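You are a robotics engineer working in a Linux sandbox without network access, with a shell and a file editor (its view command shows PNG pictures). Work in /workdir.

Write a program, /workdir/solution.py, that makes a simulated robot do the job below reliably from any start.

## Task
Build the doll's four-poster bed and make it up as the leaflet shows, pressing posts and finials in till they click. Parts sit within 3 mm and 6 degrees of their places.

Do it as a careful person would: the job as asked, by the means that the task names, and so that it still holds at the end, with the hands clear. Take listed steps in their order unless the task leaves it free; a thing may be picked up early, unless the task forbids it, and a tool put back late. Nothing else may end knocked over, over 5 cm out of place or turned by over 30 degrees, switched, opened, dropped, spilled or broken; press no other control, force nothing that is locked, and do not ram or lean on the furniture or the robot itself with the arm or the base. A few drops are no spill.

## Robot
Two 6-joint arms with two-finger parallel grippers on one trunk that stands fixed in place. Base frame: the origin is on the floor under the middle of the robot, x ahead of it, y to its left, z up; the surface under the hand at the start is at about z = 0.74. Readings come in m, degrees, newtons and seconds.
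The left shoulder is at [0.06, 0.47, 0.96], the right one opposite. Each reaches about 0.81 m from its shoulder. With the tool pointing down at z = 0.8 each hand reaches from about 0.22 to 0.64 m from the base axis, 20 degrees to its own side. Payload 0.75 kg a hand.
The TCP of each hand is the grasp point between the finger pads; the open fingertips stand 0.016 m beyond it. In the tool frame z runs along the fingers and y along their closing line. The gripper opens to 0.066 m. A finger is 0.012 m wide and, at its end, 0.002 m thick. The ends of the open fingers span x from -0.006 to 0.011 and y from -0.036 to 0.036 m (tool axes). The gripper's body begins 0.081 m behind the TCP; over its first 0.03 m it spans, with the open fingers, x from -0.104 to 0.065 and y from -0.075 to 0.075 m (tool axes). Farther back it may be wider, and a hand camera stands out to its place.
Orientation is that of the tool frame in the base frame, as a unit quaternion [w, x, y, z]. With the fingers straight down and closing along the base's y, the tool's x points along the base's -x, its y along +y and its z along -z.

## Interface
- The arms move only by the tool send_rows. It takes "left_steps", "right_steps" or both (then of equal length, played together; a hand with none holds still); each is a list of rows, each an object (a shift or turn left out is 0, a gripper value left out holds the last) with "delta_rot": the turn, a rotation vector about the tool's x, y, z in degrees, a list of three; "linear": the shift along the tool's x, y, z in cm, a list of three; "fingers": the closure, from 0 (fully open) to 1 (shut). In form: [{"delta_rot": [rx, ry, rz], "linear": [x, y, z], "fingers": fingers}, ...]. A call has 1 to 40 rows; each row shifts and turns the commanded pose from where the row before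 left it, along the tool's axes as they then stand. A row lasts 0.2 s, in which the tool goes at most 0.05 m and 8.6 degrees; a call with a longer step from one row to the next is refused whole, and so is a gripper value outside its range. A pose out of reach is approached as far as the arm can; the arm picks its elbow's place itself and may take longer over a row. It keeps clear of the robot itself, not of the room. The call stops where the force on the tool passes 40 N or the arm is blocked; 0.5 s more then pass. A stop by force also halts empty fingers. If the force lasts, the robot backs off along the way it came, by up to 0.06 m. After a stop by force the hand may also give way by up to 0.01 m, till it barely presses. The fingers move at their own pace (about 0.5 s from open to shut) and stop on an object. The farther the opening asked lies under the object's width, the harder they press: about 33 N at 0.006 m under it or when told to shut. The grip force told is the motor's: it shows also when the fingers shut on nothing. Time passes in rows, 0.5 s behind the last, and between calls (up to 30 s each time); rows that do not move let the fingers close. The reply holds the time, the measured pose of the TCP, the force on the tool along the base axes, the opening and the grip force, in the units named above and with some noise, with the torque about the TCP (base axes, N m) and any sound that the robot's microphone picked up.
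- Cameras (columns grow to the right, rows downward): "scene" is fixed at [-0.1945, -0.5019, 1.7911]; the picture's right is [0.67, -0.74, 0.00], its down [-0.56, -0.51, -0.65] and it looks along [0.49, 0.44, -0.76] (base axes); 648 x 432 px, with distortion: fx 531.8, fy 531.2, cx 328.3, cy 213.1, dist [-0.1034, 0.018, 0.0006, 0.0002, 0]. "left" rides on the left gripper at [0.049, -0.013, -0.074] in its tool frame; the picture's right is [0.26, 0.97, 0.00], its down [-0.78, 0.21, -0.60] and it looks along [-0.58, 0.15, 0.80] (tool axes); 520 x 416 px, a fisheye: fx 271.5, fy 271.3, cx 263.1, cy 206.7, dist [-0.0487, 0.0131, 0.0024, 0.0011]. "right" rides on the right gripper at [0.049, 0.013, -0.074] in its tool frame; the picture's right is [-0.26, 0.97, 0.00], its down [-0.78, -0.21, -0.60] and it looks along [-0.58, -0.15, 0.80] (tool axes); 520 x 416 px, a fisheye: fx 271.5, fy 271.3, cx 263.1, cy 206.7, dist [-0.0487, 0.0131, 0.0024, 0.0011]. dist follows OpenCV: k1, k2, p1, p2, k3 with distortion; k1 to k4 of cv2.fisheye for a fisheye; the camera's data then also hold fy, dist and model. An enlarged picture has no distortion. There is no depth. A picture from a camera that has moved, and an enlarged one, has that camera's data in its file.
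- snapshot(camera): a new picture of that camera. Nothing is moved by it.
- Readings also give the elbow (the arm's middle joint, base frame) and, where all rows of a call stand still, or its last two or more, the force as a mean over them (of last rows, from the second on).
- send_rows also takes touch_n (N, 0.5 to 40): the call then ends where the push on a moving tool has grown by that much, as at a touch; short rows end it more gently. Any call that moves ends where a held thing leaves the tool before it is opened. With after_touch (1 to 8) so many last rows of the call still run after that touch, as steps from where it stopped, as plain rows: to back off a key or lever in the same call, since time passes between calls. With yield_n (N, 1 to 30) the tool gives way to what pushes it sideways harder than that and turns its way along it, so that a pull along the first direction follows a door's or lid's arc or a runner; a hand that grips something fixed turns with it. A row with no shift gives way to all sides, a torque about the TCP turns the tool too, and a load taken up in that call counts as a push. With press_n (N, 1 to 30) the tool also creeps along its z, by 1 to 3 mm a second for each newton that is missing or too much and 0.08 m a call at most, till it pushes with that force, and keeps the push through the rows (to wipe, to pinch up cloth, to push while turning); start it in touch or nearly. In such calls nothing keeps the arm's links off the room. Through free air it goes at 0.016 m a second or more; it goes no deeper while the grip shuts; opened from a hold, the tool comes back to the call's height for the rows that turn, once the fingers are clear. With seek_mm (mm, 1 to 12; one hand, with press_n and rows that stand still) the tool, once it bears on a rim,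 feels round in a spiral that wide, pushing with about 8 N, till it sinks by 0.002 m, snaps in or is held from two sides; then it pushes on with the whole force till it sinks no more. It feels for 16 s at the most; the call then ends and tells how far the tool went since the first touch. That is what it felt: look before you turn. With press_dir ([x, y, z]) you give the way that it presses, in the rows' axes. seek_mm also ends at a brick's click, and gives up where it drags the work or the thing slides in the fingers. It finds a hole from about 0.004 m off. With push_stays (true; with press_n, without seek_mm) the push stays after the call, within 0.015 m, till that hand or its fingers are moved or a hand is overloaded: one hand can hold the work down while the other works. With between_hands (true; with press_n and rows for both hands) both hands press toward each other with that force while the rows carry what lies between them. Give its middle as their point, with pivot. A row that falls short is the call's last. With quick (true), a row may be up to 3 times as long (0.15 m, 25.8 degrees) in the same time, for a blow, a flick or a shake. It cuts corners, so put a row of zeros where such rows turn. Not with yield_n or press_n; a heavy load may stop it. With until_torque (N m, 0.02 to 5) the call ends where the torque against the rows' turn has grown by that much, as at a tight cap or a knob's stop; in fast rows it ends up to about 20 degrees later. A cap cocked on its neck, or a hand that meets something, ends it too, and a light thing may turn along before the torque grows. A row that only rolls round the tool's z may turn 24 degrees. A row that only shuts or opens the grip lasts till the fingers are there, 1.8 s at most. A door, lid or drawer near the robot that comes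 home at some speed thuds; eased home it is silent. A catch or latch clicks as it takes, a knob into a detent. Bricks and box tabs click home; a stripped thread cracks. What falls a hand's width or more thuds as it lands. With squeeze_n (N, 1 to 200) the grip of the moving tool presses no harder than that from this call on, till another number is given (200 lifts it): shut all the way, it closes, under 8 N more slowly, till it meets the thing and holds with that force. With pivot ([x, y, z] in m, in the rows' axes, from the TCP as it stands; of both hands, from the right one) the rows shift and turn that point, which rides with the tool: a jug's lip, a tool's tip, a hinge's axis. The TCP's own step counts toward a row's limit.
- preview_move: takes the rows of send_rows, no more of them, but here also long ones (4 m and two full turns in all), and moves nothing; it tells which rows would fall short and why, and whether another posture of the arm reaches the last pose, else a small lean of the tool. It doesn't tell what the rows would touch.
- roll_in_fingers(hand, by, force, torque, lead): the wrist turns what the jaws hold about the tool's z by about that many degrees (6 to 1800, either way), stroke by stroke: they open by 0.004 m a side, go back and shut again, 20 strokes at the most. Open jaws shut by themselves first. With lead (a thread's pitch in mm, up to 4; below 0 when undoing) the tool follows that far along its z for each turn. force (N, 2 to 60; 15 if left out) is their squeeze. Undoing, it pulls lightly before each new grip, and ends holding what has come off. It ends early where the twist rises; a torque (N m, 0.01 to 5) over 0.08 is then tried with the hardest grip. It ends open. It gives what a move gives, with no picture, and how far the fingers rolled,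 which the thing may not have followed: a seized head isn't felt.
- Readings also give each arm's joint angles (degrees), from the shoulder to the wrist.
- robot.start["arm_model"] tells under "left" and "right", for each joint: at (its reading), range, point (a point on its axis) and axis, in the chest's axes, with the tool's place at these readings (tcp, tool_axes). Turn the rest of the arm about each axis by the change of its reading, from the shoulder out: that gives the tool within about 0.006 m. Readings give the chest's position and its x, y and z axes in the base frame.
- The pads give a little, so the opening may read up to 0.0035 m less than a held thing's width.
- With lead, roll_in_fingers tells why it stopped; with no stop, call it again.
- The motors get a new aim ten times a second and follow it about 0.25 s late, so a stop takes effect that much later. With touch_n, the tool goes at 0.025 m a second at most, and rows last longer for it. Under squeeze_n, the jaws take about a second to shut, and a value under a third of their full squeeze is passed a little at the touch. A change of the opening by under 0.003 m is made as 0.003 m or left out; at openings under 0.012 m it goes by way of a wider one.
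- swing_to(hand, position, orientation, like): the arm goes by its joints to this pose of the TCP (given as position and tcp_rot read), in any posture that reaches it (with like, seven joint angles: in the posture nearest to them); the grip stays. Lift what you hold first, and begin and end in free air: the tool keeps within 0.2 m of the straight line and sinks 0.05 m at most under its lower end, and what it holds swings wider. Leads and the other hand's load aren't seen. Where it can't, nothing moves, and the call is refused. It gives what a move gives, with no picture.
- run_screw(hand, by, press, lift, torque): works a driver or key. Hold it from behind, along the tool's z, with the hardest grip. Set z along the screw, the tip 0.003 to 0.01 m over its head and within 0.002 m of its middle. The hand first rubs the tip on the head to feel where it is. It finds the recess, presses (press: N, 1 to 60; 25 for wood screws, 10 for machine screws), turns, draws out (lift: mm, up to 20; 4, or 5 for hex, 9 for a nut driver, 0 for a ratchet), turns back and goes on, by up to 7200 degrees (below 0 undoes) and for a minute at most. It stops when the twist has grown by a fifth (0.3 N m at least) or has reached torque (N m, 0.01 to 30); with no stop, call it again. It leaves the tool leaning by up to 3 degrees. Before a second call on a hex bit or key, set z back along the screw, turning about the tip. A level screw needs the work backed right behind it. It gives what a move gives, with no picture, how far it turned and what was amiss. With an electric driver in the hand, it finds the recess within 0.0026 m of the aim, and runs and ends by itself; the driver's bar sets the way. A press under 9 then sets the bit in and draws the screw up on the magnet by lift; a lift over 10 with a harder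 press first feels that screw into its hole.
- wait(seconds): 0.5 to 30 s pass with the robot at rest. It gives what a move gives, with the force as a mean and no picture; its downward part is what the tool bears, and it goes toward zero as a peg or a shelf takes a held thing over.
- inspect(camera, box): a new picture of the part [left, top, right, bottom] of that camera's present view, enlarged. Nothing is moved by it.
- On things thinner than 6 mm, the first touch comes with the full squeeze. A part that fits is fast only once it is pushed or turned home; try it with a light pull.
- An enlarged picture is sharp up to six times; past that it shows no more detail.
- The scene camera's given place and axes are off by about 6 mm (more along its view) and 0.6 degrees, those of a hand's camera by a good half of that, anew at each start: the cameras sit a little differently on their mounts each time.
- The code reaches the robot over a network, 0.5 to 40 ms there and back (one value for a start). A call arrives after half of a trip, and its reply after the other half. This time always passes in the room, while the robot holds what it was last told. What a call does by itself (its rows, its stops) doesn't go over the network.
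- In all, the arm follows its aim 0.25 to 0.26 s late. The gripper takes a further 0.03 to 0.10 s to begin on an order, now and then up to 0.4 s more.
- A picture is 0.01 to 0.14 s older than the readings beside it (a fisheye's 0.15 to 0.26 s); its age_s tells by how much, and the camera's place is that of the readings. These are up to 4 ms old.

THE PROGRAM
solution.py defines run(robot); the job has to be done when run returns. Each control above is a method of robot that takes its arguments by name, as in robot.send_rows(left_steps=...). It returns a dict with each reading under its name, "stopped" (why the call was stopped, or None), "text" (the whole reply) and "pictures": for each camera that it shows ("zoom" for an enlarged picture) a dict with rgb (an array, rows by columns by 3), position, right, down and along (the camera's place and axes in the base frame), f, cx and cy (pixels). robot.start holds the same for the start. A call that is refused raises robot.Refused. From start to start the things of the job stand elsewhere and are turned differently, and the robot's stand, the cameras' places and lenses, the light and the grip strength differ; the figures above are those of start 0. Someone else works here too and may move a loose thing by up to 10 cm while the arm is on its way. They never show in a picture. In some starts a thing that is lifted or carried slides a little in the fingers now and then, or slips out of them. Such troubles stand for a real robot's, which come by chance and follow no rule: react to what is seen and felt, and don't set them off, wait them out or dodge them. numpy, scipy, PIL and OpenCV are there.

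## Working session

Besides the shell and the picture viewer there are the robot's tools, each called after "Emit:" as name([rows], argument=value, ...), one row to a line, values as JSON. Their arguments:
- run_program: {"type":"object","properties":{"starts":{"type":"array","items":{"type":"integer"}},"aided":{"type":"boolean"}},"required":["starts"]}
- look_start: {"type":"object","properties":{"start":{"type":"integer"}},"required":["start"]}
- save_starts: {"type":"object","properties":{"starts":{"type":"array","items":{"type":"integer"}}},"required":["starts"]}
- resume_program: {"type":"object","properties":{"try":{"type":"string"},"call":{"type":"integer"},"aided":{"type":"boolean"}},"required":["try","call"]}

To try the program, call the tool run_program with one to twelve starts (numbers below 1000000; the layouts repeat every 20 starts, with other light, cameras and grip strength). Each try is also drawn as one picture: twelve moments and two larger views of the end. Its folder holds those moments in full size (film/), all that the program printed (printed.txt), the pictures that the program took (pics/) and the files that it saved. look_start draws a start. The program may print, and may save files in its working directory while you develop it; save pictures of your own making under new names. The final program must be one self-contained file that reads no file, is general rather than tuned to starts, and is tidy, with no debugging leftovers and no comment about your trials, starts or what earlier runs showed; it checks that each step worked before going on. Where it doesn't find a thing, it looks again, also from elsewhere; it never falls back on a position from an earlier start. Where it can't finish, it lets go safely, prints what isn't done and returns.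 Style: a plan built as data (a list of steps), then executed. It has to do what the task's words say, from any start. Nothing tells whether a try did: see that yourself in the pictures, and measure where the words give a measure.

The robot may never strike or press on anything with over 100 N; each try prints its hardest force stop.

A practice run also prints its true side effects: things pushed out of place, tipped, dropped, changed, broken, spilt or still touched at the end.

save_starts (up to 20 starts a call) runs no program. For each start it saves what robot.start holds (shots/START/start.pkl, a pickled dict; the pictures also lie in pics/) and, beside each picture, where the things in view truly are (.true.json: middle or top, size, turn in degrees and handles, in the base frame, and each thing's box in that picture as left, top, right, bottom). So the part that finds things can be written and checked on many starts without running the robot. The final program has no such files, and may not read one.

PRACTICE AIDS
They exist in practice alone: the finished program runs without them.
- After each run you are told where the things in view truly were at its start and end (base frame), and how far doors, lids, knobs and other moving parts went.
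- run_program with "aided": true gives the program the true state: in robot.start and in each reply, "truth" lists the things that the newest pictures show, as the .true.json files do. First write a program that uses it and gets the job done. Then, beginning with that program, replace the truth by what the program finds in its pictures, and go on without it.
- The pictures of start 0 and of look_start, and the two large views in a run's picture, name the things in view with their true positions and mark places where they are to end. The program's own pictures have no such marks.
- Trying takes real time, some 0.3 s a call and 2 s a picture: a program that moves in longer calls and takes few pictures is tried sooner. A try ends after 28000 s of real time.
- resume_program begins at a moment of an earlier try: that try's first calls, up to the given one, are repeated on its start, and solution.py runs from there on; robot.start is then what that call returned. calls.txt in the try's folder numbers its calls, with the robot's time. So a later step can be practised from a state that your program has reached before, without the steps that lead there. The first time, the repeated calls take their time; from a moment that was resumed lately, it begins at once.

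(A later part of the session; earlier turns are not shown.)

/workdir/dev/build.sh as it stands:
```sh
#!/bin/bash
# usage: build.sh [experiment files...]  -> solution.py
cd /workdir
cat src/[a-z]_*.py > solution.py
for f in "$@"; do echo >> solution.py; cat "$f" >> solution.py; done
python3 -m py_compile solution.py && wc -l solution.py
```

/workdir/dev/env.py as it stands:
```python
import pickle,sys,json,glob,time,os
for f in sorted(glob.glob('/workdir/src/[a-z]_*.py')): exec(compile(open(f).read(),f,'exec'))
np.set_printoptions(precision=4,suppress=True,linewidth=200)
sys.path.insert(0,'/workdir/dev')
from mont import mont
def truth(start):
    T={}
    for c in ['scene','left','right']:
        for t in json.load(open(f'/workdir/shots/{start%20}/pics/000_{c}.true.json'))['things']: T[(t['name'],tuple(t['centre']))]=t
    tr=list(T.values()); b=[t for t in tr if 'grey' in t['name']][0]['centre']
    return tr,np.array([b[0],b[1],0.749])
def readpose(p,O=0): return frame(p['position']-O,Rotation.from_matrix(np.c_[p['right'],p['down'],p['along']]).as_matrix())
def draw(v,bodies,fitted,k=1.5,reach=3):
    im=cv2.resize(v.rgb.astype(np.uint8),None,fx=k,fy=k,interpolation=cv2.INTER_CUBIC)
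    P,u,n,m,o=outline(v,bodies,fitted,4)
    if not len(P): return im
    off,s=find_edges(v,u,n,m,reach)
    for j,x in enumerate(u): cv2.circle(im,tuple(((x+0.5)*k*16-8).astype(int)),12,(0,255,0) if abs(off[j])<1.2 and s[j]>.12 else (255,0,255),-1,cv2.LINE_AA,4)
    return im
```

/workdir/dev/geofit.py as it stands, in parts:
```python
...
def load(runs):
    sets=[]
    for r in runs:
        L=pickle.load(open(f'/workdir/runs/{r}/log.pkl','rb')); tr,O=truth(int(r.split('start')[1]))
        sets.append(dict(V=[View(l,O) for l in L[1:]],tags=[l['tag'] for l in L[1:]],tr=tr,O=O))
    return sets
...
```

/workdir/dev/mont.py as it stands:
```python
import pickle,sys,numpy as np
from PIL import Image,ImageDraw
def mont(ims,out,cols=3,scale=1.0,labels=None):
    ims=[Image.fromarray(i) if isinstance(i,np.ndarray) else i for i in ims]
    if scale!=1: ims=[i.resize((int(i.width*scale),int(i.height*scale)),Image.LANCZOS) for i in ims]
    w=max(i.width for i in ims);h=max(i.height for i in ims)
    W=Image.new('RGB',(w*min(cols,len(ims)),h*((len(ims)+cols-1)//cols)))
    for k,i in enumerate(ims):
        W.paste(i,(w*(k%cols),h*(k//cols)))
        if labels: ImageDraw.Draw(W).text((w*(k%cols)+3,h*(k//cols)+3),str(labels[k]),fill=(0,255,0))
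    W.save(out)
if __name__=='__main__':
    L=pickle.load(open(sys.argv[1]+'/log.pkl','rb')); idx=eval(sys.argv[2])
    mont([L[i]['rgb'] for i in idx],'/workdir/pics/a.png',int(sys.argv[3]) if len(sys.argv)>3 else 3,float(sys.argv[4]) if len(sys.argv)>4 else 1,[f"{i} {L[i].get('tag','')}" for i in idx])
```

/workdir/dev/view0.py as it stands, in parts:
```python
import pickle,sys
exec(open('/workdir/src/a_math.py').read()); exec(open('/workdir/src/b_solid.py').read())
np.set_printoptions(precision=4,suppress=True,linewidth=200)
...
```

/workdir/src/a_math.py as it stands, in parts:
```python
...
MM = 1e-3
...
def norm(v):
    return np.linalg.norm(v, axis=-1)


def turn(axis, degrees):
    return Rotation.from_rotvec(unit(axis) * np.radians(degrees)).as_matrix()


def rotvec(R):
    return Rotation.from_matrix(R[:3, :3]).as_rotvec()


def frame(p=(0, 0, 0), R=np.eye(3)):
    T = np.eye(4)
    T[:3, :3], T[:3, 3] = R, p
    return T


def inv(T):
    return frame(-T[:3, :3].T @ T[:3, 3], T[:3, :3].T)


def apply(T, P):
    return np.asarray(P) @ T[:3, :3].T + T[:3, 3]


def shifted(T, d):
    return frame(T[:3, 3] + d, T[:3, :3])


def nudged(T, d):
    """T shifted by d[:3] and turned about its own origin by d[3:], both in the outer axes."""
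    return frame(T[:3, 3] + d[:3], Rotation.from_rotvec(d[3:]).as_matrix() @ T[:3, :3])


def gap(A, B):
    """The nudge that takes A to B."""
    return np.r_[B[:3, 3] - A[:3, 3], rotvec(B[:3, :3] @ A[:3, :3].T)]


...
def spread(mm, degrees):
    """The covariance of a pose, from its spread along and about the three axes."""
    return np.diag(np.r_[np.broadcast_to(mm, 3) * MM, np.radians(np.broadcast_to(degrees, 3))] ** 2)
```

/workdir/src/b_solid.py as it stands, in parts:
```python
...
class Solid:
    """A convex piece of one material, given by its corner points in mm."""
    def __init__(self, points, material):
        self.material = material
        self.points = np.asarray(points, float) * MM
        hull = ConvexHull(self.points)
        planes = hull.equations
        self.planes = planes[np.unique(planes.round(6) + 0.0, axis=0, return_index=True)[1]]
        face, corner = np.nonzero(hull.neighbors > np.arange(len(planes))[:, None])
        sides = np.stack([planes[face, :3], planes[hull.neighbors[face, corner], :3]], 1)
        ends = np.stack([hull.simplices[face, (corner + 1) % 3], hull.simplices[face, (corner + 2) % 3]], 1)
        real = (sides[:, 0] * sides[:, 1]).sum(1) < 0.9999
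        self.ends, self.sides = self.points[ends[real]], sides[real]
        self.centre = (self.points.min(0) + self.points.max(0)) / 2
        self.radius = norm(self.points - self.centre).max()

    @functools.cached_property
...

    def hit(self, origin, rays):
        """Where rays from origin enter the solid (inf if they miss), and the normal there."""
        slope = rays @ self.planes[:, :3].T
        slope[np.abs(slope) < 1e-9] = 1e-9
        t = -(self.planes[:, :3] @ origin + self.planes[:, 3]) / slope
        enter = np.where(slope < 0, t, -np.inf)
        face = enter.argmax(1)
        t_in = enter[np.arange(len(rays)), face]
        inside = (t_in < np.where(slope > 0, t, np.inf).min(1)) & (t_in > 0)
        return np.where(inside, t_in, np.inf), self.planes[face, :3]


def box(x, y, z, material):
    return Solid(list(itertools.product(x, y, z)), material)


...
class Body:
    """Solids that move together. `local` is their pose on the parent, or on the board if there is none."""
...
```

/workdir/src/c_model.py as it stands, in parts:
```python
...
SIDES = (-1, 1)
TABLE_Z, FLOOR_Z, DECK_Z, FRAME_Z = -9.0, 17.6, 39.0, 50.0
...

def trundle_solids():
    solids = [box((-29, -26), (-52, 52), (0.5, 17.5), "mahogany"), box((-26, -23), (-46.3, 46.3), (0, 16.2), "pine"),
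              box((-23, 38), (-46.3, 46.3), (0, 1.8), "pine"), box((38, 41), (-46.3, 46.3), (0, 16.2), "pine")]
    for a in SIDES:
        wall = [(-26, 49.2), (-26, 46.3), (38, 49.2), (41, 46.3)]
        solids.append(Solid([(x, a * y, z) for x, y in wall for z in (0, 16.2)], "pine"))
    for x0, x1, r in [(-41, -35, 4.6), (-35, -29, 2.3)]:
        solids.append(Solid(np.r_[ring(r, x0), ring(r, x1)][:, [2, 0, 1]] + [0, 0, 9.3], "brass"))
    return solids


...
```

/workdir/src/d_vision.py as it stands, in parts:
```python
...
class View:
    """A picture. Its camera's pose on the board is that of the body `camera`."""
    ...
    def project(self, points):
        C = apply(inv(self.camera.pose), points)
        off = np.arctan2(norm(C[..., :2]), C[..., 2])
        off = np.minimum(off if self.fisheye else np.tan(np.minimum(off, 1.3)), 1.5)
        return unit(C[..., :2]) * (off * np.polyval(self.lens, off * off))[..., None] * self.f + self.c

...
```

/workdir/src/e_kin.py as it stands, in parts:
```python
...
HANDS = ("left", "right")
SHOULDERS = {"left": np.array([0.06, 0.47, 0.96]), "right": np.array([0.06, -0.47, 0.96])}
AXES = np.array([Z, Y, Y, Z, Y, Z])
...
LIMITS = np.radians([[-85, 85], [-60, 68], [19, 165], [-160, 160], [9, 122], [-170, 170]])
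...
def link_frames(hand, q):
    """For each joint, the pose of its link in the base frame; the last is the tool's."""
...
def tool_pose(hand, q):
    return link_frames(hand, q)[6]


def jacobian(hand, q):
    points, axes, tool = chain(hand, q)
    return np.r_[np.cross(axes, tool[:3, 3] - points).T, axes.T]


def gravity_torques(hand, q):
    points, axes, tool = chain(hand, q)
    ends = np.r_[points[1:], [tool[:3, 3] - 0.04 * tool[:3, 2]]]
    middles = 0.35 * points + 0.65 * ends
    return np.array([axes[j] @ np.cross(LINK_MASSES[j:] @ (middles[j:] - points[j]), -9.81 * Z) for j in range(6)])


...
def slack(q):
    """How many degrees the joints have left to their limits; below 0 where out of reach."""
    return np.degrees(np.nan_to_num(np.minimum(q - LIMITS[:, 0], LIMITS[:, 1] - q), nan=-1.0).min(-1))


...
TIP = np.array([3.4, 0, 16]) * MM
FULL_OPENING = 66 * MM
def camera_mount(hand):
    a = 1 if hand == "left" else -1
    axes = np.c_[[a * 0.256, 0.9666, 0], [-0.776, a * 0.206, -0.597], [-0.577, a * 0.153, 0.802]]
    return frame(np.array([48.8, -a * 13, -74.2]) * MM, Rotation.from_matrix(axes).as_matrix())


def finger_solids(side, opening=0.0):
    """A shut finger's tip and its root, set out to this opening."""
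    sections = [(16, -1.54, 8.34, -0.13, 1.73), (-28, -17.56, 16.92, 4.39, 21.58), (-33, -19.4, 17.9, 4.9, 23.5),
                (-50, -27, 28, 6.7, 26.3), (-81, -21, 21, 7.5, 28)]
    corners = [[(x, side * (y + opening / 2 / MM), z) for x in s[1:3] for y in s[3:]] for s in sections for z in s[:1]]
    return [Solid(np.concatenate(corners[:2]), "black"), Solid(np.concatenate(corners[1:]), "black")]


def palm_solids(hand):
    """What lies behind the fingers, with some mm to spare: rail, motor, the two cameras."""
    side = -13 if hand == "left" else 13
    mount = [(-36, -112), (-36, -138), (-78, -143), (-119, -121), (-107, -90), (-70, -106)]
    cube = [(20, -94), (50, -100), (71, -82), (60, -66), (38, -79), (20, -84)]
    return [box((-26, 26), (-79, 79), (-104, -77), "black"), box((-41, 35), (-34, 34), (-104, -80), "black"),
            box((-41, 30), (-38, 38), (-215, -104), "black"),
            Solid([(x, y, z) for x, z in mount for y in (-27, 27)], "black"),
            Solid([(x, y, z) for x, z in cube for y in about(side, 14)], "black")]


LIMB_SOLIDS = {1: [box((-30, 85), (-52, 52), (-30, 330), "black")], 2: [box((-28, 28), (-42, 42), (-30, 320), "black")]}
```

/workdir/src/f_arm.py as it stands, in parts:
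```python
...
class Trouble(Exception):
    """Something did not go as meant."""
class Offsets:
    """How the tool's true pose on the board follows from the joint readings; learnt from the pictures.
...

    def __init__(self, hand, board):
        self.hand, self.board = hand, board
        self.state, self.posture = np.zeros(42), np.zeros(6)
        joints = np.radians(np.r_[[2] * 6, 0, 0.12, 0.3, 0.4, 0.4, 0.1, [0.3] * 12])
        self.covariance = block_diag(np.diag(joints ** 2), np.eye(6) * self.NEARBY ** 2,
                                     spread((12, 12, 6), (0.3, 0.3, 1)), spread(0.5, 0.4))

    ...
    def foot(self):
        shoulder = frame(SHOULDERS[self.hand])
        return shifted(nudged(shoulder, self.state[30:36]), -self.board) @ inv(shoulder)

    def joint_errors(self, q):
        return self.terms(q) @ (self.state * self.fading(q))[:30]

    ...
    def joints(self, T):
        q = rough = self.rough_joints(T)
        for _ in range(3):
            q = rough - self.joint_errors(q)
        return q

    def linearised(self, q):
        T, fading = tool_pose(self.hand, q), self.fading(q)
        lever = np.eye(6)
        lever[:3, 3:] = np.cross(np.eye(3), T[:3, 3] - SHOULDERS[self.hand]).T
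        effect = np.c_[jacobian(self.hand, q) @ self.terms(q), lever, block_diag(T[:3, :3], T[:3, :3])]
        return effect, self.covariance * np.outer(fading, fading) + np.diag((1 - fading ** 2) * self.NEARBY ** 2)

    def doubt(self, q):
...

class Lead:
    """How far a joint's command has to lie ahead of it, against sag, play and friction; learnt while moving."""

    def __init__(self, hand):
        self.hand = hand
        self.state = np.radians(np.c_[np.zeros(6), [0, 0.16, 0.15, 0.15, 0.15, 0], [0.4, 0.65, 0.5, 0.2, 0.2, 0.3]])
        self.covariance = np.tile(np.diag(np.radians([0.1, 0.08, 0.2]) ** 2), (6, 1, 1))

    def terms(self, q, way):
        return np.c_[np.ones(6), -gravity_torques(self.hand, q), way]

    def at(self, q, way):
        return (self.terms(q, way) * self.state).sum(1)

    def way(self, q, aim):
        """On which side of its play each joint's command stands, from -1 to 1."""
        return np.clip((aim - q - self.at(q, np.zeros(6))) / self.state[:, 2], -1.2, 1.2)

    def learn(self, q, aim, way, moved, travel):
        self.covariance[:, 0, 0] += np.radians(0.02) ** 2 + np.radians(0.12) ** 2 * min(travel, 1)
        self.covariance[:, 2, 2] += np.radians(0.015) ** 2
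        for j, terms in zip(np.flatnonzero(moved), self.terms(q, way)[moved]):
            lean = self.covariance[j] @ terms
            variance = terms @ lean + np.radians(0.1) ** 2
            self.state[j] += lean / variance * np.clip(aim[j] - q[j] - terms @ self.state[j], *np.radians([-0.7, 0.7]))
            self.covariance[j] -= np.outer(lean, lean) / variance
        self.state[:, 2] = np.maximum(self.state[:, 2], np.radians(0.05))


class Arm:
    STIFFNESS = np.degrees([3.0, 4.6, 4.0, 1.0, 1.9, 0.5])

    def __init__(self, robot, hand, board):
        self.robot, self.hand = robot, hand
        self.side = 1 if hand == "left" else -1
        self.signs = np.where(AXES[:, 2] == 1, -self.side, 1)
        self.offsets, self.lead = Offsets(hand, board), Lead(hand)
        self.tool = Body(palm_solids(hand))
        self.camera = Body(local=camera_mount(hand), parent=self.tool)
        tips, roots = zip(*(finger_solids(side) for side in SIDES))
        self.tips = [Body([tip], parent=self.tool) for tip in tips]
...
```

```bash
cd /workdir; python3 - <<'E'
s=open('src/f_arm.py').read()
head=s[:s.index("class Lead:")]
head=head.replace('''    def __init__(self, hand, board):
        self.hand, self.board = hand, board
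''','''    def __init__(self, hand):
        self.hand, self.base = hand, np.eye(4)
''').replace("        return shifted(nudged(shoulder, self.state[30:36]), -self.board) @ inv(shoulder)","        return self.base @ nudged(shoulder, self.state[30:36]) @ inv(shoulder)")
head=head.replace('''        effect = np.c_[jacobian(self.hand, q) @ self.terms(q), lever, block_diag(T[:3, :3], T[:3, :3])]
''','''        effect = np.c_[jacobian(self.hand, q) @ self.terms(q), lever, block_diag(T[:3, :3], T[:3, :3])]
        effect = block_diag(self.base[:3, :3], self.base[:3, :3]) @ effect
''')
tail='''class Lead:
    """How far each joint's command has to lie ahead of it, against sag and friction; learnt while moving."""

    def __init__(self, hand):
        self.hand = hand
        self.state = np.radians([0] * 6 + [0, 0.16, 0.15, 0.15, 0.15, 0] + [0.35, 0.67, 0.48, 0.17, 0.15, 0.27])
        self.covariance = np.diag(np.radians(np.repeat([0.1, 0.06, 0.1], 6)) ** 2)

    def terms(self, q, way):
        return np.c_[np.eye(6), np.diag(-gravity_torques(self.hand, q)), np.diag(way + np.zeros(6))]

    def at(self, q, way):
        return self.terms(q, way) @ self.state

    def scatter(self, q):
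        """The covariance with which the joints take a new command."""
        to_joints = np.linalg.inv(jacobian(self.hand, q))
        return to_joints @ spread(0.33, 0.14) @ to_joints.T + np.radians(0.03) ** 2 * np.eye(6)

    def learn(self, q, aim, way, travel):
        drift = np.radians(np.repeat([0.01 + 0.08 * min(travel, 1), 0, 0.005 + 0.03 * min(travel, 1)], 6))
        self.covariance += np.diag(drift ** 2)
        moved = way != 0
        terms = self.terms(q, way)[moved]
        gain = self.covariance @ terms.T @ np.linalg.inv(terms @ self.covariance @ terms.T + self.scatter(q)[moved][:, moved])
        self.state += gain @ np.clip((aim - q)[moved] - terms @ self.state, *np.radians([-0.6, 0.6]))
        self.covariance -= gain @ terms @ self.covariance
        self.state[12:] = np.maximum(self.state[12:], np.radians(0.05))


class Camera:
    """A camera that stands still. `mover` is the body whose pose the pictures have to tell."""

    def __init__(self, robot, name, camera):
        self.robot, self.name, self.camera, self.mover = robot, name, camera, camera
        self.whole, self.mat_tone = View(robot.start["pictures"][name], camera), None

    def doubt(self):
        return spread(1.5, 0.08)

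    def learn(self, doubt):
        pass

    def picture(self, box=None):
        if box is None:
            reply = self.robot.snapshot(camera=self.name)
        else:
            reply = self.robot.inspect(camera=self.name, box=[int(edge) for edge in box])
        return View(next(iter(reply["pictures"].values())), self.camera)

    def close_up(self, points, margin=8):
        """A picture that is enlarged round these points of the board."""
        size = self.whole.size
        pixels = np.clip(self.whole.project(points), 0, size)
        half = np.clip(np.ptp(pixels, axis=0).max() / 2 + margin, size.min() / 11, size.min() * 0.37)
        middle = np.clip((pixels.min(0) + pixels.max(0)) / 2, half, size - half)
        return self.picture(np.r_[middle - half, middle + half])


class Arm(Camera):
    STIFFNESS = np.degrees([3.0, 4.6, 4.0, 1.0, 1.9, 0.5])
    DRAWS = np.random.default_rng(0).standard_normal((100, 6))

    def __init__(self, robot, hand):
        self.hand, self.side = hand, 1 if hand == "left" else -1
        self.signs = np.where(AXES[:, 2] == 1, -self.side, 1)
        self.offsets, self.lead = Offsets(hand), Lead(hand)
        self.tool = Body(palm_solids(hand))
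        super().__init__(robot, hand, Body(local=camera_mount(hand), parent=self.tool))
        self.mover = self.tool
        self.tips = [Body(FINGERS[side][:1], parent=self.tool) for side in SIDES]
        self.limbs = [Body(solids) for solids in LIMB_SOLIDS.values()]
        roots = [Body(FINGERS[side][1:], parent=tip) for side, tip in zip(SIDES, self.tips)]
        self.bodies = [self.tool, *self.tips, *roots, *self.limbs]
        self.other, self.held, self.clicked, self.aim = None, None, False, None
        self.read(robot.start)

    def read(self, reply):
        """Take the readings: the joints are refined by the tool's position, which is given more finely."""
        q = np.radians(np.delete(reply[self.hand + "_joint angles"], 2)) * self.signs
        miss = reply[self.hand + "_position"] - tool_pose(self.hand, q)[:3, 3]
        J = jacobian(self.hand, q)[:3]
        self.q = q + J.T @ np.linalg.solve(J @ J.T + 0.1 ** 2 * np.eye(3), miss)
        self.opening = reply[self.hand + "_width"]
        self.update()

    def update(self):
        self.tool.local = self.offsets.pose(self.q)
        for side, tip in zip(SIDES, self.tips):
            tip.local = frame(side * self.opening / 2 * Y)
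        for limb, pose in zip(self.limbs, self.limb_poses(self.q)):
            limb.local = pose

    def call(self, control, **arguments):
        reply = control(**arguments)
        self.read(reply)
        self.other.read(reply)
        self.clicked |= "click" in reply["text"]
        return reply

    @property
    def pose(self):
        return self.tool.local

    def doubt(self):
        return self.offsets.doubt(self.q)

    def learn(self, doubt):
        self.offsets.learn(self.q, self.pose, doubt)
        self.update()

    def limb_poses(self, q):
        return self.offsets.foot() @ link_frames(self.hand, q + self.offsets.joint_errors(q))[list(LIMB_SOLIDS)]

    def figure(self, q):
        """The bodies of the arm and of what it holds, as they would stand at these joint angles."""
        T = self.offsets.pose(q)
        bodies = hand_figure(self.hand, T, self.opening)
        bodies += [Body(limb.solids, pose) for limb, pose in zip(self.limbs, self.limb_poses(q))]
        return bodies + [Body(self.held.solids, T @ self.held.local)] if self.held else bodies

    def take_command(self):
        """Set the command to where the arm stands, so that it is known again."""
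        aim = self.q + self.lead.at(self.q, 0)
        T = tool_pose(self.hand, aim)
        x, y, z, w = Rotation.from_matrix(T[:3, :3]).as_quat().tolist()
        self.call(self.robot.swing_to, hand=self.hand, position=T[:3, 3].tolist(), orientation=[w, x, y, z],
                  like=np.insert(np.degrees(aim) * self.signs, 2, 0).tolist())
        self.aim = aim

    def send(self, aims, rest=1):
        """Take the command through these joint angles, a row for each, or more where they lie far apart."""
        rows = []
        for aim in np.clip(aims, LIMITS[:, 0] - np.radians(3), LIMITS[:, 1] + np.radians(2)):
            for count in itertools.count(1):
                poses = [tool_pose(self.hand, q) for q in np.linspace(self.aim, aim, count + 1)]
                steps = [inv(A) @ B for A, B in zip(poses, poses[1:])]
                if all(norm(D[:3, 3]) < 0.048 and norm(rotvec(D)) < np.radians(8.4) for D in steps):
                    break
            rows += [{"linear": (100 * D[:3, 3]).tolist(), "delta_rot": np.degrees(rotvec(D)).tolist()} for D in steps]
            self.aim = aim
        rows += [{} for _ in range(rest)]
        for start in range(0, len(rows), 40):
            reply = self.call(self.robot.send_rows, **{self.hand + "_steps": rows[start:start + 40]})
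            if reply["stopped"]:
                self.take_command()
                raise Trouble(f"the {self.hand} arm stopped: {reply['stopped']}")

    def follow(self, path, free=True):
        """Move the joints through these angles. Moves in free air teach the lead."""
        start, anchor, way, aims = self.q, self.q, np.zeros(6), []
        for q in path:
            going = np.abs(q - anchor) > np.radians(0.03)
            way, anchor = np.where(going, np.sign(q - anchor), way), np.where(going, q, anchor)
            aims.append(q + self.lead.at(q, way))
        self.send(aims)
        if free:
            self.lead.learn(self.q, self.aim, way, norm(self.q - start))

    def straight(self, T, step):
        """Joint angles along the straight way to a pose on the board."""
        way = gap(self.pose, T)
        count = int(max(norm(way[:3]), 0.2 * norm(way[3:])) / step) + 1
        path = np.array([self.offsets.joints(nudged(self.pose, way * k / count)) for k in range(1, count + 1)])
        if slack(path).min() < -3:
            raise Trouble(f"the {self.hand} arm cannot reach there")
        return path

    def move(self, T, step=8 * MM, free=True):
        self.follow(self.straight(T, step), free)

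    def jacobian_at(self, point):
        """How the joints move a point of the tool (in its frame), in the board's axes."""
        J = jacobian(self.hand, self.q + self.offsets.joint_errors(self.q))
        J = block_diag(self.offsets.base[:3, :3], self.offsets.base[:3, :3]) @ J
        J[:3] += np.cross(J[3:].T, self.pose[:3, :3] @ point).T
        return J

    def settle(self, T, point, size, within, tries=6):
        """Bring a point of the tool (in its frame) to where it lies in pose T; gives the miss that is left.

        A turn counts as the shift that it gives at this size, and height counts less than the level directions.
        Of all sets of joints, that one is moved which friction and scatter leave the best chance.
        """
        weights = np.array([1, 1, 0.4, size, size, size])
        for attempt in range(tries + 1):
            miss = weights * gap(self.pose @ frame(point), T @ frame(point))
            if norm(miss) < within or attempt == tries:
                return norm(miss)
            J = weights[:, None] * self.jacobian_at(point)
            noise = self.DRAWS @ np.linalg.cholesky(self.lead.scatter(self.q) + np.radians(0.04) ** 2 * np.eye(6)).T
            play, options = self.lead.state[12:], []
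            for use, share in itertools.product(list(itertools.product((0, 1), repeat=6))[1:], (0.6, 1)):
                A = J * use
                step = share * np.linalg.solve(A.T @ A + 0.015 ** 2 * np.eye(6), A.T @ miss)
                command = step + np.sign(step) * (np.abs(step) > np.radians(0.03)) * play + noise
                options.append((norm(miss - (command - np.clip(command, -play, play)) @ J.T).mean(), step))
            self.follow([self.q + min(options, key=lambda option: option[0])[1]])

    def press(self, T, point, force):
        """Bear on pose T, so that a point of the tool (in its frame) pushes with this force."""
        q = self.offsets.joints(T)
        if slack(q) < -3:
            raise Trouble(f"the {self.hand} arm cannot press there")
        aim = q + self.lead.at(q, 0) + self.jacobian_at(point)[:3].T @ force / self.STIFFNESS
        count = int(norm(self.jacobian_at(point)[:3] @ (aim - self.aim)) / (3 * MM)) + 1
        self.send(np.linspace(self.aim, aim, count + 1)[1:], rest=3)

    def relax(self):
        """Take the load off, staying where the arm is."""
        self.send(np.linspace(self.aim, self.q + self.lead.at(self.q, 0), 4)[1:])

    def grip(self, opening, squeeze=200):
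        rows = [{"fingers": float(np.clip(1 - opening / FULL_OPENING, 0, 1))}]
        self.call(self.robot.send_rows, **{self.hand + "_steps": rows}, squeeze_n=squeeze)
'''
open('src/f_arm.py','w').write(head+tail)

s=open('src/e_kin.py').read()
old=s[s.index("def finger_solids"):s.index("def palm_solids")]
new='''def finger_solids(side):
    """A shut finger's tip and its root."""
    sections = [(16, -1.54, 8.34, -0.13, 1.73), (-28, -17.56, 16.92, 4.39, 21.58), (-33, -19.4, 17.9, 4.9, 23.5),
                (-50, -27, 28, 6.7, 26.3), (-81, -21, 21, 7.5, 28)]
    corners = [[(x, side * y, s[0]) for x in s[1:3] for y in s[3:]] for s in sections]
    return [Solid(np.concatenate(corners[:2]), "black"), Solid(np.concatenate(corners[1:]), "black")]


@functools.cache
'''
s=s.replace(old,new)
s=s.replace('''LIMB_SOLIDS = {''','''def hand_figure(hand, T, opening):
    """The bodies of a hand at this pose: two fingers and the palm."""
    return [*(Body(FINGERS[side], T @ frame(side * opening / 2 * Y)) for side in SIDES), Body(palm_solids(hand), T)]


FINGERS = {side: finger_solids(side) for side in SIDES}
LIMB_SOLIDS = {''')
open('src/e_kin.py','w').write(s)

s=open('src/b_solid.py').read()
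s=s.replace('''        self.radius = norm(self.points - self.centre).max()
''','''        self.half, self.radius = self.points.max(0) - self.centre, norm(self.points - self.centre).max()
''')
s=s.replace('''    def hit(self''','''    def heights(self, points):
        """How far each point lies outside each face."""
        return points @ self.planes[:, :3].T + self.planes[:, 3]

    def hit(self''')
s+='''

class Obstacles:
    """Bodies as they stand now, made ready for testing others against them."""

    def __init__(self, bodies):
        self.pieces = [(solid, pose) for body in bodies for pose in [body.pose] for solid in body.solids if solid.material != "hole"]
        poses = np.array([pose for _, pose in self.pieces]).reshape(-1, 4, 4)
        centres, halves = (np.reshape([getattr(solid, name) for solid, _ in self.pieces], (-1, 3, 1)) for name in ("centre", "half"))
        self.centres = (poses[:, :3, :3] @ centres)[..., 0] + poses[:, :3, 3]
        self.halves = (np.abs(poses[:, :3, :3]) @ halves)[..., 0]

    def clearance(self, bodies, enough, least=-np.inf):
        """How far the bodies keep from these, up to `enough`; the search ends once it is under `least`."""
        other, result = Obstacles(bodies), enough
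        apart = (np.abs(other.centres[:, None] - self.centres) - other.halves[:, None] - self.halves).max(-1)
        for i, j in sorted(zip(*np.nonzero(apart < enough)), key=apart.__getitem__):
            (a, A), (b, B) = other.pieces[i], self.pieces[j]
            D = inv(B) @ A
            if b.heights(apply(D, a.points)).min(0).max() < result > a.heights(apply(inv(D), b.points)).min(0).max():
                result = min(result, b.heights(apply(D, a.wire)).max(1).min(), a.heights(apply(inv(D), b.wire)).max(1).min())
                if result < least:
                    break
        return result

    def clear(self, bodies, margin):
        return self.clearance(bodies, margin, margin) >= margin
'''
open('src/b_solid.py','w').write(s)

s=open('src/c_model.py').read()
s=s.replace('''def trundle_solids():''','''def surround_solids():
    """The table, and the room that the leaflet behind the board takes up."""
    leaflet = [(x, y, z) for x, z in [(180, TABLE_Z), (390, 260), (390, TABLE_Z)] for y in (-260, 230)]
    return [box((-260, 420), (-600, 600), (-50, TABLE_Z), "table"), Solid(leaflet, "")]


def trundle_solids():''')
open('src/c_model.py','w').write(s)
E
cat > dev/rec.py <<'E'
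# dev only: records every call and reply
import pickle,time
np.set_printoptions(precision=2,suppress=True,linewidth=200)
class Recorder:
    def __init__(s,robot):
        s.robot=robot; s.start=robot.start; s.Refused=robot.Refused; s.f=open('calls.pkl','wb'); s.n=0; s.truth=robot.start.get('truth'); s.time=0; s.last=robot.start
        pickle.dump(('start',{},robot.start),s.f)
    def __getattr__(s,name):
        def call(**k):
            try: r=getattr(s.robot,name)(**k)
            except s.Refused as e: pickle.dump((name,k,str(e)),s.f); s.f.flush(); print('REFUSED',name,e); raise
            s.n+=1; pickle.dump((name,k,r),s.f); s.f.flush()
            if r.get('truth'): s.truth=r['truth']
            if 'time' in r: s.time=r['time']; s.last=r
            extra=[l for l in r['text'].split('\n') if not l.startswith(('time','left_','right_','chest','left joints','right joints'))]
            if extra and name not in('snapshot','inspect'): print(f'  [{s.n} {s.time}]',' | '.join(extra)[:200])
            return r
        return call
def fmt(g): return f'{(g[:3]*1e3).round(1)} {np.degrees(g[3:]).round(2)}'
E
cat > dev/x1.py <<'E'
def vantage0(arm,point,dist,el,az):
    sight=turn(Z,az)@turn(Y,el)@X; s=arm.camera.local[:3,:3]@turn(X,15)@Z
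    R=Rotation.align_vectors([sight,turn(Z,az)@Y],[s,Y],weights=[1000,1])[0].as_matrix()
    return frame(point-dist*sight-R@arm.camera.local[:3,3],R)
def run(robot):
    robot=Recorder(robot); A=[Arm(robot,h) for h in HANDS]; A[0].other,A[1].other=A[1],A[0]
    O=np.array([t['centre'] for t in robot.truth if 'grey' in t['name']][0])-[0,0,.002]
    PARK=np.radians([0,-25,115,0,80,0])
    for a in A: a.offsets.base=frame(-O); a.take_command(); a.follow([PARK])
    p=robot.start['pictures']['scene']; S=Camera(robot,'scene',Body(local=frame(p['position']-O,Rotation.from_matrix(np.c_[p['right'],p['down'],p['along']]).as_matrix())))
    S.picture()
    for y in(-.33,-.11,.11,.33):
        u=S.whole.project(np.array([[x,y+d,0] for x in(-.22,.19) for d in(-.05,.05)])); m=(u.min(0)+u.max(0))/2; h=np.ptp(u,axis=0).max()/2+8
        S.picture(np.r_[m-h,m+h])
    for a in A:
        for k,(x,y) in enumerate([(0,.1),(-.08,.33),(.07,.3),(-.08,.08)]):
            P=np.array([x,y*a.side,0]); d=P+O-SHOULDERS[a.hand]; az=np.degrees(np.arctan2(d[1],d[0]))*.6
            for el in(80,75,70,65,60,55,50):
                T=vantage0(a,P,.3,el,az); q=a.offsets.joints(T)
                if slack(q)>3: break
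            a.follow(np.linspace(a.q,q,3)[1:]); e=gap(a.pose,T)
            if k==0: a.grip(.02)
            if k==1: a.grip(.066)
            print(a.hand,(e[:3]*1e3).round(1),end=' ')
            for i in range(5):
                r=a.settle(T,TIP,.02,.0005,1); print(round(r*1e3,2),end=' ')
                if r<.0005: break
            a.picture()
            if k<2: a.picture([130,70,390,330])
        print(); a.follow([PARK])
E
dev/build.sh dev/rec.py dev/x1.py
```

```text
924 solution.py
```

Emit:
run_program(starts=[0,4,13,27], aided=true)

```text
start 0: the program ran to its end; ended at 60 s after 63 calls; force stops 0; side effects: none; picture: runs/019_start0/film.png
truly, at the start (base frame, m): linen trundle middle [0.392, 0.094, 0.758], turned 71.0 degrees; headboard middle [0.39, 0.255, 0.777], turned -90.0 degrees; footboard middle [0.39, -0.115, 0.766], turned -90.0 degrees; striped mattress middle [0.555, 0.458, 0.758], turned -99.0 degrees; patchwork quilt middle [0.657, 0.339, 0.753], turned 158.0 degrees; bed pillow middle [0.427, 0.258, 0.755], turned -12.0 degrees; canopy frame middle [0.487, -0.133, 0.757], turned -105.0 degrees; bed post middle [0.595, -0.095, 0.808], turned -90.0 degrees; bed post middle [0.595, -0.153, 0.808], turned -90.0 degrees; bed post middle [0.595, -0.211, 0.808], turned -90.0 degrees; bed post middle [0.595, -0.269, 0.808], turned -90.0 degrees; brass finial middle [0.332, 0.304, 0.748], turned -167.0 degrees; brass finial middle [0.466, 0.418, 0.755], turned -20.0 degrees; brass finial middle [0.456, -0.02, 0.755], turned 33.0 degrees; brass finial middle [0.31, -0.235, 0.746], turned 125.0 degrees; grey project board middle [0.5, 0.07, 0.751], turned -90.0 degrees
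truly, at the end (base frame, m): linen trundle middle [0.392, 0.094, 0.758], turned 71.0 degrees; headboard middle [0.39, 0.255, 0.777], turned -90.0 degrees; footboard middle [0.39, -0.115, 0.766], turned -90.0 degrees; striped mattress middle [0.555, 0.458, 0.758], turned -99.0 degrees; patchwork quilt middle [0.657, 0.339, 0.753], turned 158.0 degrees; bed pillow middle [0.427, 0.258, 0.755], turned -12.0 degrees; canopy frame middle [0.487, -0.133, 0.757], turned -105.0 degrees; bed post middle [0.595, -0.095, 0.808], turned -90.0 degrees; bed post middle [0.595, -0.153, 0.808], turned -90.0 degrees; bed post middle [0.595, -0.211, 0.808], turned -90.0 degrees; bed post middle [0.595, -0.269, 0.808], turned -90.0 degrees; brass finial middle [0.332, 0.304, 0.748], turned -167.0 degrees; brass finial middle [0.466, 0.418, 0.755], turned -20.0 degrees; brass finial middle [0.456, -0.02, 0.755], turned 33.0 degrees; brass finial middle [0.31, -0.235, 0.746], turned 125.0 degrees
left [2.8 2.5 4.1] 3.21 0.8 0.83 0.81 0.75 left [ 0.5  0.4 -1.5] 0.84 0.85 0.45 left [-0.7 -3.7  0.1] 0.88 0.28 left [ 1.6  1.8 -1.2] 0.47 
right [ 4.5 -4.   3.3] 2.56 1.5 1.72 1.34 0.21 right [-1.8  1.2  0.2] 1.14 0.72 0.74 0.52 0.36 right [ 0.7  0.8 -0. ] 0.54 1.25 0.42 right [ 3.  -2.3 -0.8] 1.68 0.93 0.73 0.36

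start 4: the program crashed; ended at 7 s after 9 calls; force stops 0; side effects: none; picture: runs/019_start4/film.png
truly, at the start (base frame, m): linen trundle middle [0.403, 0.048, 0.758], turned -170.0 degrees; headboard middle [0.39, 0.205, 0.777], turned -90.0 degrees; footboard middle [0.39, -0.165, 0.766], turned -90.0 degrees; striped mattress middle [0.47, 0.225, 0.758], turned -90.0 degrees; patchwork quilt middle [0.663, 0.311, 0.753], turned 14.0 degrees; bed pillow middle [0.338, 0.256, 0.755], turned -111.0 degrees; canopy frame middle [0.49, -0.21, 0.757], turned -90.0 degrees; bed post middle [0.595, -0.145, 0.808], turned -90.0 degrees; bed post middle [0.595, -0.203, 0.808], turned -90.0 degrees; bed post middle [0.595, -0.261, 0.808], turned -90.0 degrees; bed post middle [0.595, -0.319, 0.808], turned -90.0 degrees; brass finial middle [0.415, 0.403, 0.755], turned 115.0 degrees; brass finial middle [0.535, 0.343, 0.755], turned 0.0 degrees; brass finial middle [0.377, -0.118, 0.755], turned -149.0 degrees; brass finial middle [0.409, -0.248, 0.755], turned -103.0 degrees; grey project board middle [0.5, 0.02, 0.751], turned -90.0 degrees
truly, at the end (base frame, m): linen trundle middle [0.403, 0.048, 0.758], turned -170.0 degrees; headboard middle [0.39, 0.205, 0.777], turned -90.0 degrees; footboard middle [0.39, -0.165, 0.766], turned -90.0 degrees; striped mattress middle [0.47, 0.225, 0.758], turned -90.0 degrees; patchwork quilt middle [0.663, 0.311, 0.753], turned 14.0 degrees; bed pillow middle [0.338, 0.256, 0.755], turned -111.0 degrees; canopy frame middle [0.49, -0.21, 0.757], turned -90.0 degrees; bed post middle [0.595, -0.145, 0.808], turned -90.0 degrees; bed post middle [0.595, -0.203, 0.808], turned -90.0 degrees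; bed post middle [0.595, -0.261, 0.808], turned -90.0 degrees; bed post middle [0.595, -0.319, 0.808], turned -90.0 degrees; brass finial middle [0.415, 0.403, 0.755], turned 115.0 degrees; brass finial middle [0.535, 0.343, 0.755], turned 0.0 degrees; brass finial middle [0.377, -0.118, 0.755], turned -149.0 degrees; brass finial middle [0.409, -0.248, 0.755], turned -103.0 degrees
REFUSED inspect 453 is not a number from 0 to 432
Traceback (most recent call last):
  File "solution.py", line 908, in run
    S.picture(np.r_[m-h,m+h])
    ~~~~~~~~~^^^^^^^^^^^^^^^^
  File "solution.py", line 706, in picture
    reply = self.robot.inspect(camera=self.name, box=[int(edge) for edge in box])
  File "solution.py", line 884, in call
    try: r=getattr(s.robot,name)(**k)
           ~~~~~~~~~~~~~~~~~~~~~^^^^^
Refused: 453 is not a number from 0 to 432

start 13: the program ran to its end; ended at 65 s after 66 calls; force stops 0; side effects: none; picture: runs/019_start13/film.png
truly, at the start (base frame, m): linen trundle middle [0.461, -0.057, 0.758], turned -80.0 degrees; headboard middle [0.44, 0.105, 0.777], turned -90.0 degrees; footboard middle [0.44, -0.265, 0.766], turned -90.0 degrees; striped mattress middle [0.52, 0.125, 0.758], turned -90.0 degrees; patchwork quilt middle [0.642, 0.293, 0.753], turned -116.0 degrees; bed pillow middle [0.517, 0.247, 0.755], turned 80.0 degrees; canopy frame middle [0.54, -0.31, 0.757], turned -90.0 degrees; bed post middle [0.645, -0.245, 0.808], turned -90.0 degrees; bed post middle [0.645, -0.303, 0.808], turned -90.0 degrees; bed post middle [0.645, -0.361, 0.808], turned -90.0 degrees; bed post middle [0.645, -0.419, 0.808], turned -90.0 degrees; brass finial middle [0.578, 0.269, 0.755], turned 38.0 degrees; brass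 finial middle [0.587, 0.182, 0.755], turned -89.0 degrees; brass finial middle [0.46, -0.135, 0.755], turned -7.0 degrees; brass finial middle [0.476, -0.403, 0.755], turned 38.0 degrees; grey project board middle [0.55, -0.08, 0.751], turned -90.0 degrees
truly, at the end (base frame, m): linen trundle middle [0.461, -0.057, 0.758], turned -80.0 degrees; headboard middle [0.44, 0.105, 0.777], turned -90.0 degrees; footboard middle [0.44, -0.265, 0.766], turned -90.0 degrees; striped mattress middle [0.52, 0.125, 0.758], turned -90.0 degrees; patchwork quilt middle [0.642, 0.293, 0.753], turned -116.0 degrees; bed pillow middle [0.517, 0.247, 0.755], turned 80.0 degrees; canopy frame middle [0.54, -0.31, 0.757], turned -90.0 degrees; bed post middle [0.645, -0.245, 0.808], turned -90.0 degrees; bed post middle [0.645, -0.303, 0.808], turned -90.0 degrees; bed post middle [0.645, -0.361, 0.808], turned -90.0 degrees; bed post middle [0.645, -0.419, 0.808], turned -90.0 degrees; brass finial middle [0.578, 0.269, 0.755], turned 38.0 degrees; brass finial middle [0.587, 0.182, 0.755], turned -89.0 degrees; brass finial middle [0.46, -0.135, 0.755], turned -7.0 degrees; brass finial middle [0.476, -0.403, 0.755], turned 38.0 degrees
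left [3.5 4.9 1.5] 3.54 0.97 0.84 0.93 0.64 left [-0.8 -0.3 -1.3] 1.33 1.28 1.14 0.19 left [-1.3 -0.3  0.1] 1.44 1.29 0.43 left [ 1.5 -0.7 -1. ] 0.87 2.26 1.49 1.35 1.59 
right [ 1.5 -3.   3. ] 4.72 2.79 1.13 0.99 0.78 right [-0.6  0.9 -0.2] 0.36 right [ 0.8 -1.1 -0.3] 0.53 1.07 0.98 0.91 0.71 right [ 0.6 -1.4 -0.3] 0.97 0.55 0.26

start 27: the program crashed; ended at 7 s after 9 calls; force stops 0; side effects: none; picture: runs/019_start27/film.png
truly, at the start (base frame, m): linen trundle middle [0.347, -0.08, 0.758], turned -90.0 degrees; headboard middle [0.34, 0.105, 0.777], turned -90.0 degrees; footboard middle [0.34, -0.265, 0.766], turned -90.0 degrees; striped mattress middle [0.42, 0.125, 0.758], turned -90.0 degrees; patchwork quilt middle [0.474, 0.246, 0.753], turned -24.0 degrees; bed pillow middle [0.298, 0.058, 0.755], turned 170.0 degrees; canopy frame middle [0.447, -0.29, 0.757], turned -84.0 degrees; bed post middle [0.545, -0.245, 0.808], turned -90.0 degrees; bed post middle [0.545, -0.303, 0.808], turned -90.0 degrees; bed post middle [0.545, -0.361, 0.808], turned -90.0 degrees; bed post middle [0.545, -0.419, 0.808], turned -90.0 degrees; brass finial middle [0.528, 0.17, 0.755], turned 163.0 degrees; brass finial middle [0.479, 0.319, 0.746], turned -151.0 degrees; brass finial middle [0.6, -0.284, 0.755], turned -2.0 degrees; brass finial middle [0.517, -0.448, 0.755], turned 136.0 degrees; grey project board middle [0.45, -0.08, 0.751], turned -90.0 degrees
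truly, at the end (base frame, m): linen trundle middle [0.347, -0.08, 0.758], turned -90.0 degrees; headboard middle [0.34, 0.105, 0.777], turned -90.0 degrees; footboard middle [0.34, -0.265, 0.766], turned -90.0 degrees; striped mattress middle [0.42, 0.125, 0.758], turned -90.0 degrees; patchwork quilt middle [0.474, 0.246, 0.753], turned -24.0 degrees; bed pillow middle [0.298, 0.058, 0.755], turned 170.0 degrees; canopy frame middle [0.447, -0.29, 0.757], turned -84.0 degrees; bed post middle [0.545, -0.245, 0.808], turned -90.0 degrees; bed post middle [0.545, -0.303, 0.808], turned -90.0 degrees; bed post middle [0.545, -0.361, 0.808], turned -90.0 degrees; bed post middle [0.545, -0.419, 0.808], turned -90.0 degrees; brass finial middle [0.528, 0.17, 0.755], turned 163.0 degrees; brass finial middle [0.479, 0.319, 0.746], turned -151.0 degrees; brass finial middle [0.6, -0.284, 0.755], turned -2.0 degrees; brass finial middle [0.517, -0.448, 0.755], turned 136.0 degrees
REFUSED inspect 458 is not a number from 0 to 432
Traceback (most recent call last):
  File "solution.py", line 908, in run
    S.picture(np.r_[m-h,m+h])
    ~~~~~~~~~^^^^^^^^^^^^^^^^
  File "solution.py", line 706, in picture
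    reply = self.robot.inspect(camera=self.name, box=[int(edge) for edge in box])
  File "solution.py", line 884, in call
    try: r=getattr(s.robot,name)(**k)
           ~~~~~~~~~~~~~~~~~~~~~^^^^^
Refused: 458 is not a number from 0 to 432
```

```bash
ls /workdir/runs | tail -4; du -sh /workdir/runs; df -h /workdir | tail -1
```

```text
019_start0
019_start13
019_start27
019_start4
509M	/workdir/runs
/dev/vda        252G  2.0G   80G   3% /
```

```bash
cd /workdir; cat >> dev/env.py <<'E'
def calls(run):
    f=open(f'/workdir/runs/{run}/calls.pkl' if '/' not in run else run+'/calls.pkl','rb'); L=[]
    while True:
        try: L.append(pickle.load(f))
        except EOFError: return L
def pics(run): return [(k,n,a,next(iter(r['pictures'].values()))) for k,(n,a,r) in enumerate(calls(run)) if n in('snapshot','inspect') and isinstance(r,dict)]
E
cat > dev/a1.py <<'E'
exec(open('/workdir/dev/env.py').read())
for st in range(20):
    s=pickle.load(open(f'shots/{st}/start.pkl','rb')); p=s['pictures']['scene']; tr,O=truth(st); v=View(p,Body(local=readpose(p,O)))
    u=v.project(np.array([[x,y,0] for x in(-.22,.19) for y in(-.42,.42)])); print(st,p['position'].round(2),p['f'],u.round().astype(int).tolist())
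P=pics('019_start13'); mont([p[3]['rgb'] for p in P[:5]]+[pics('019_start4')[0][3]['rgb']],'pics/a.png',3,.8)
E
python3 dev/a1.py
```

```text
0 [-0.19 -0.5   1.79] 531.8 [[428, 377], [177, 181], [524, 257], [283, 112]]
1 [0.06 0.77 1.84] 531.8 [[438, 160], [319, 423], [312, 123], [153, 346]]
2 [0.18 0.82 1.25] 470.2 [[413, 168], [368, 401], [276, 156], [101, 348]]
3 [-0.01 -0.29  2.05] 531.8 [[428, 392], [171, 197], [514, 261], [267, 99]]
4 [0.24 0.73 1.41] 401.9 [[446, 161], [368, 414], [324, 137], [164, 335]]
5 [ 0.11 -0.51  1.63] 435.0 [[384, 441], [191, 174], [527, 321], [312, 118]]
6 [0.17 0.56 1.62] 428.3 [[458, 166], [308, 441], [336, 122], [148, 336]]
7 [0.24 0.13 1.79] 408.5 [[494, 175], [268, 400], [389, 82], [163, 275]]
8 [0.22 0.59 1.52] 400.6 [[414, 154], [325, 445], [290, 128], [130, 368]]
9 [0.08 0.8  1.9 ] 531.8 [[442, 154], [331, 405], [321, 117], [173, 334]]
10 [0.24 0.61 1.43] 414.5 [[459, 170], [362, 458], [330, 141], [150, 361]]
11 [ 0.39 -0.47  1.64] 459.6 [[261, 403], [247, 75], [477, 375], [395, 63]]
12 [0.03 0.16 2.18] 531.8 [[489, 230], [203, 339], [430, 107], [161, 202]]
13 [0.04 0.65 1.94] 531.8 [[419, 168], [278, 406], [304, 126], [138, 328]]
14 [0.16 0.79 1.44] 418.1 [[442, 164], [334, 411], [321, 138], [146, 326]]
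15 [-0.17  0.76  1.73] 531.8 [[458, 202], [274, 416], [344, 156], [140, 320]]
16 [0.11 0.65 1.48] 411.1 [[448, 167], [319, 430], [327, 133], [142, 333]]
17 [ 0.24 -0.57  1.56] 453.6 [[297, 443], [238, 121], [521, 382], [380, 99]]
18 [0.08 0.87 1.73] 527.8 [[422, 159], [308, 386], [303, 129], [144, 320]]
19 [-0.09  0.5   1.96] 531.8 [[461, 191], [241, 405], [355, 121], [136, 292]]
```

View /workdir/pics/a.png

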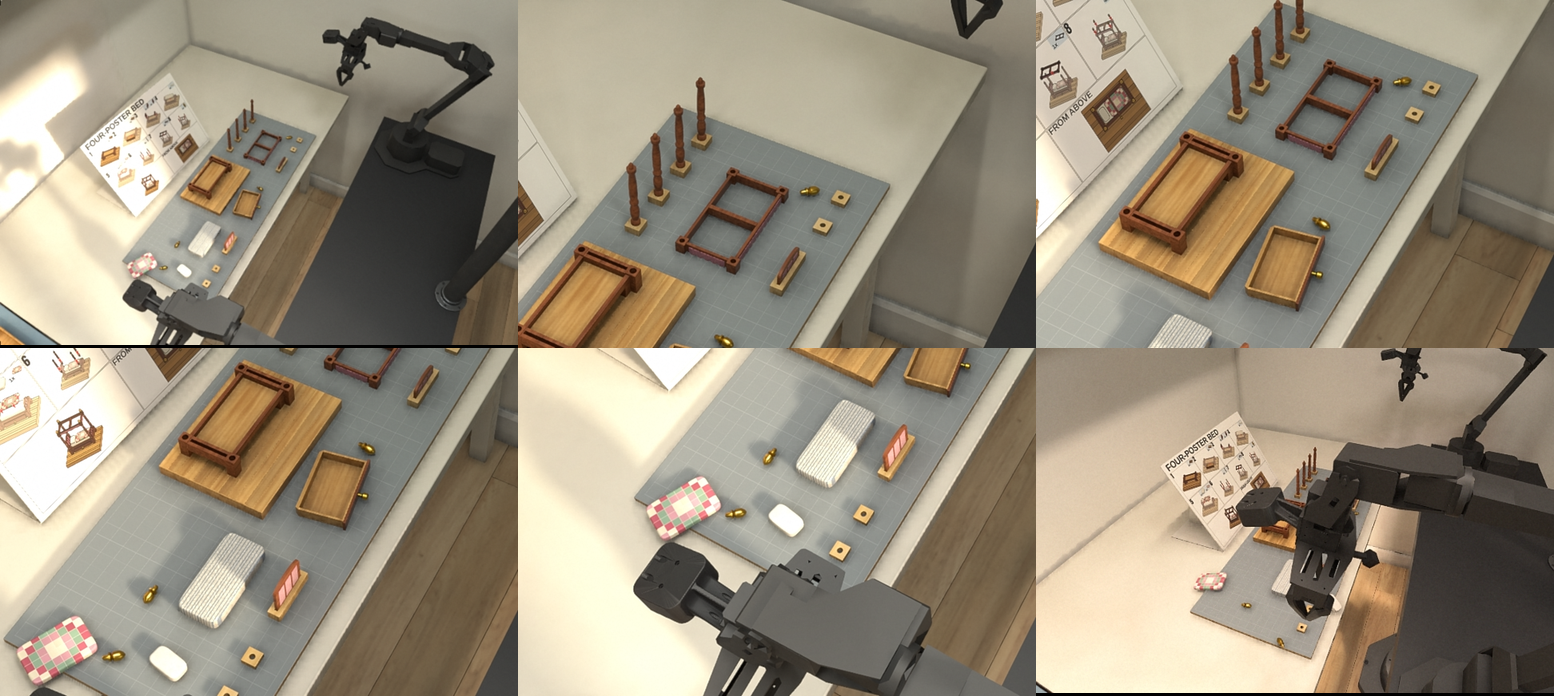

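```bash
cd /workdir; cat > dev/a1.py <<'E'
exec(open('/workdir/dev/env.py').read())
P=pics('019_start13'); mont([p[3]['rgb'] for p in P[5:]][:12],'pics/a.png',4,.75)
E
python3 dev/a1.py
```

```text
(no output)
```

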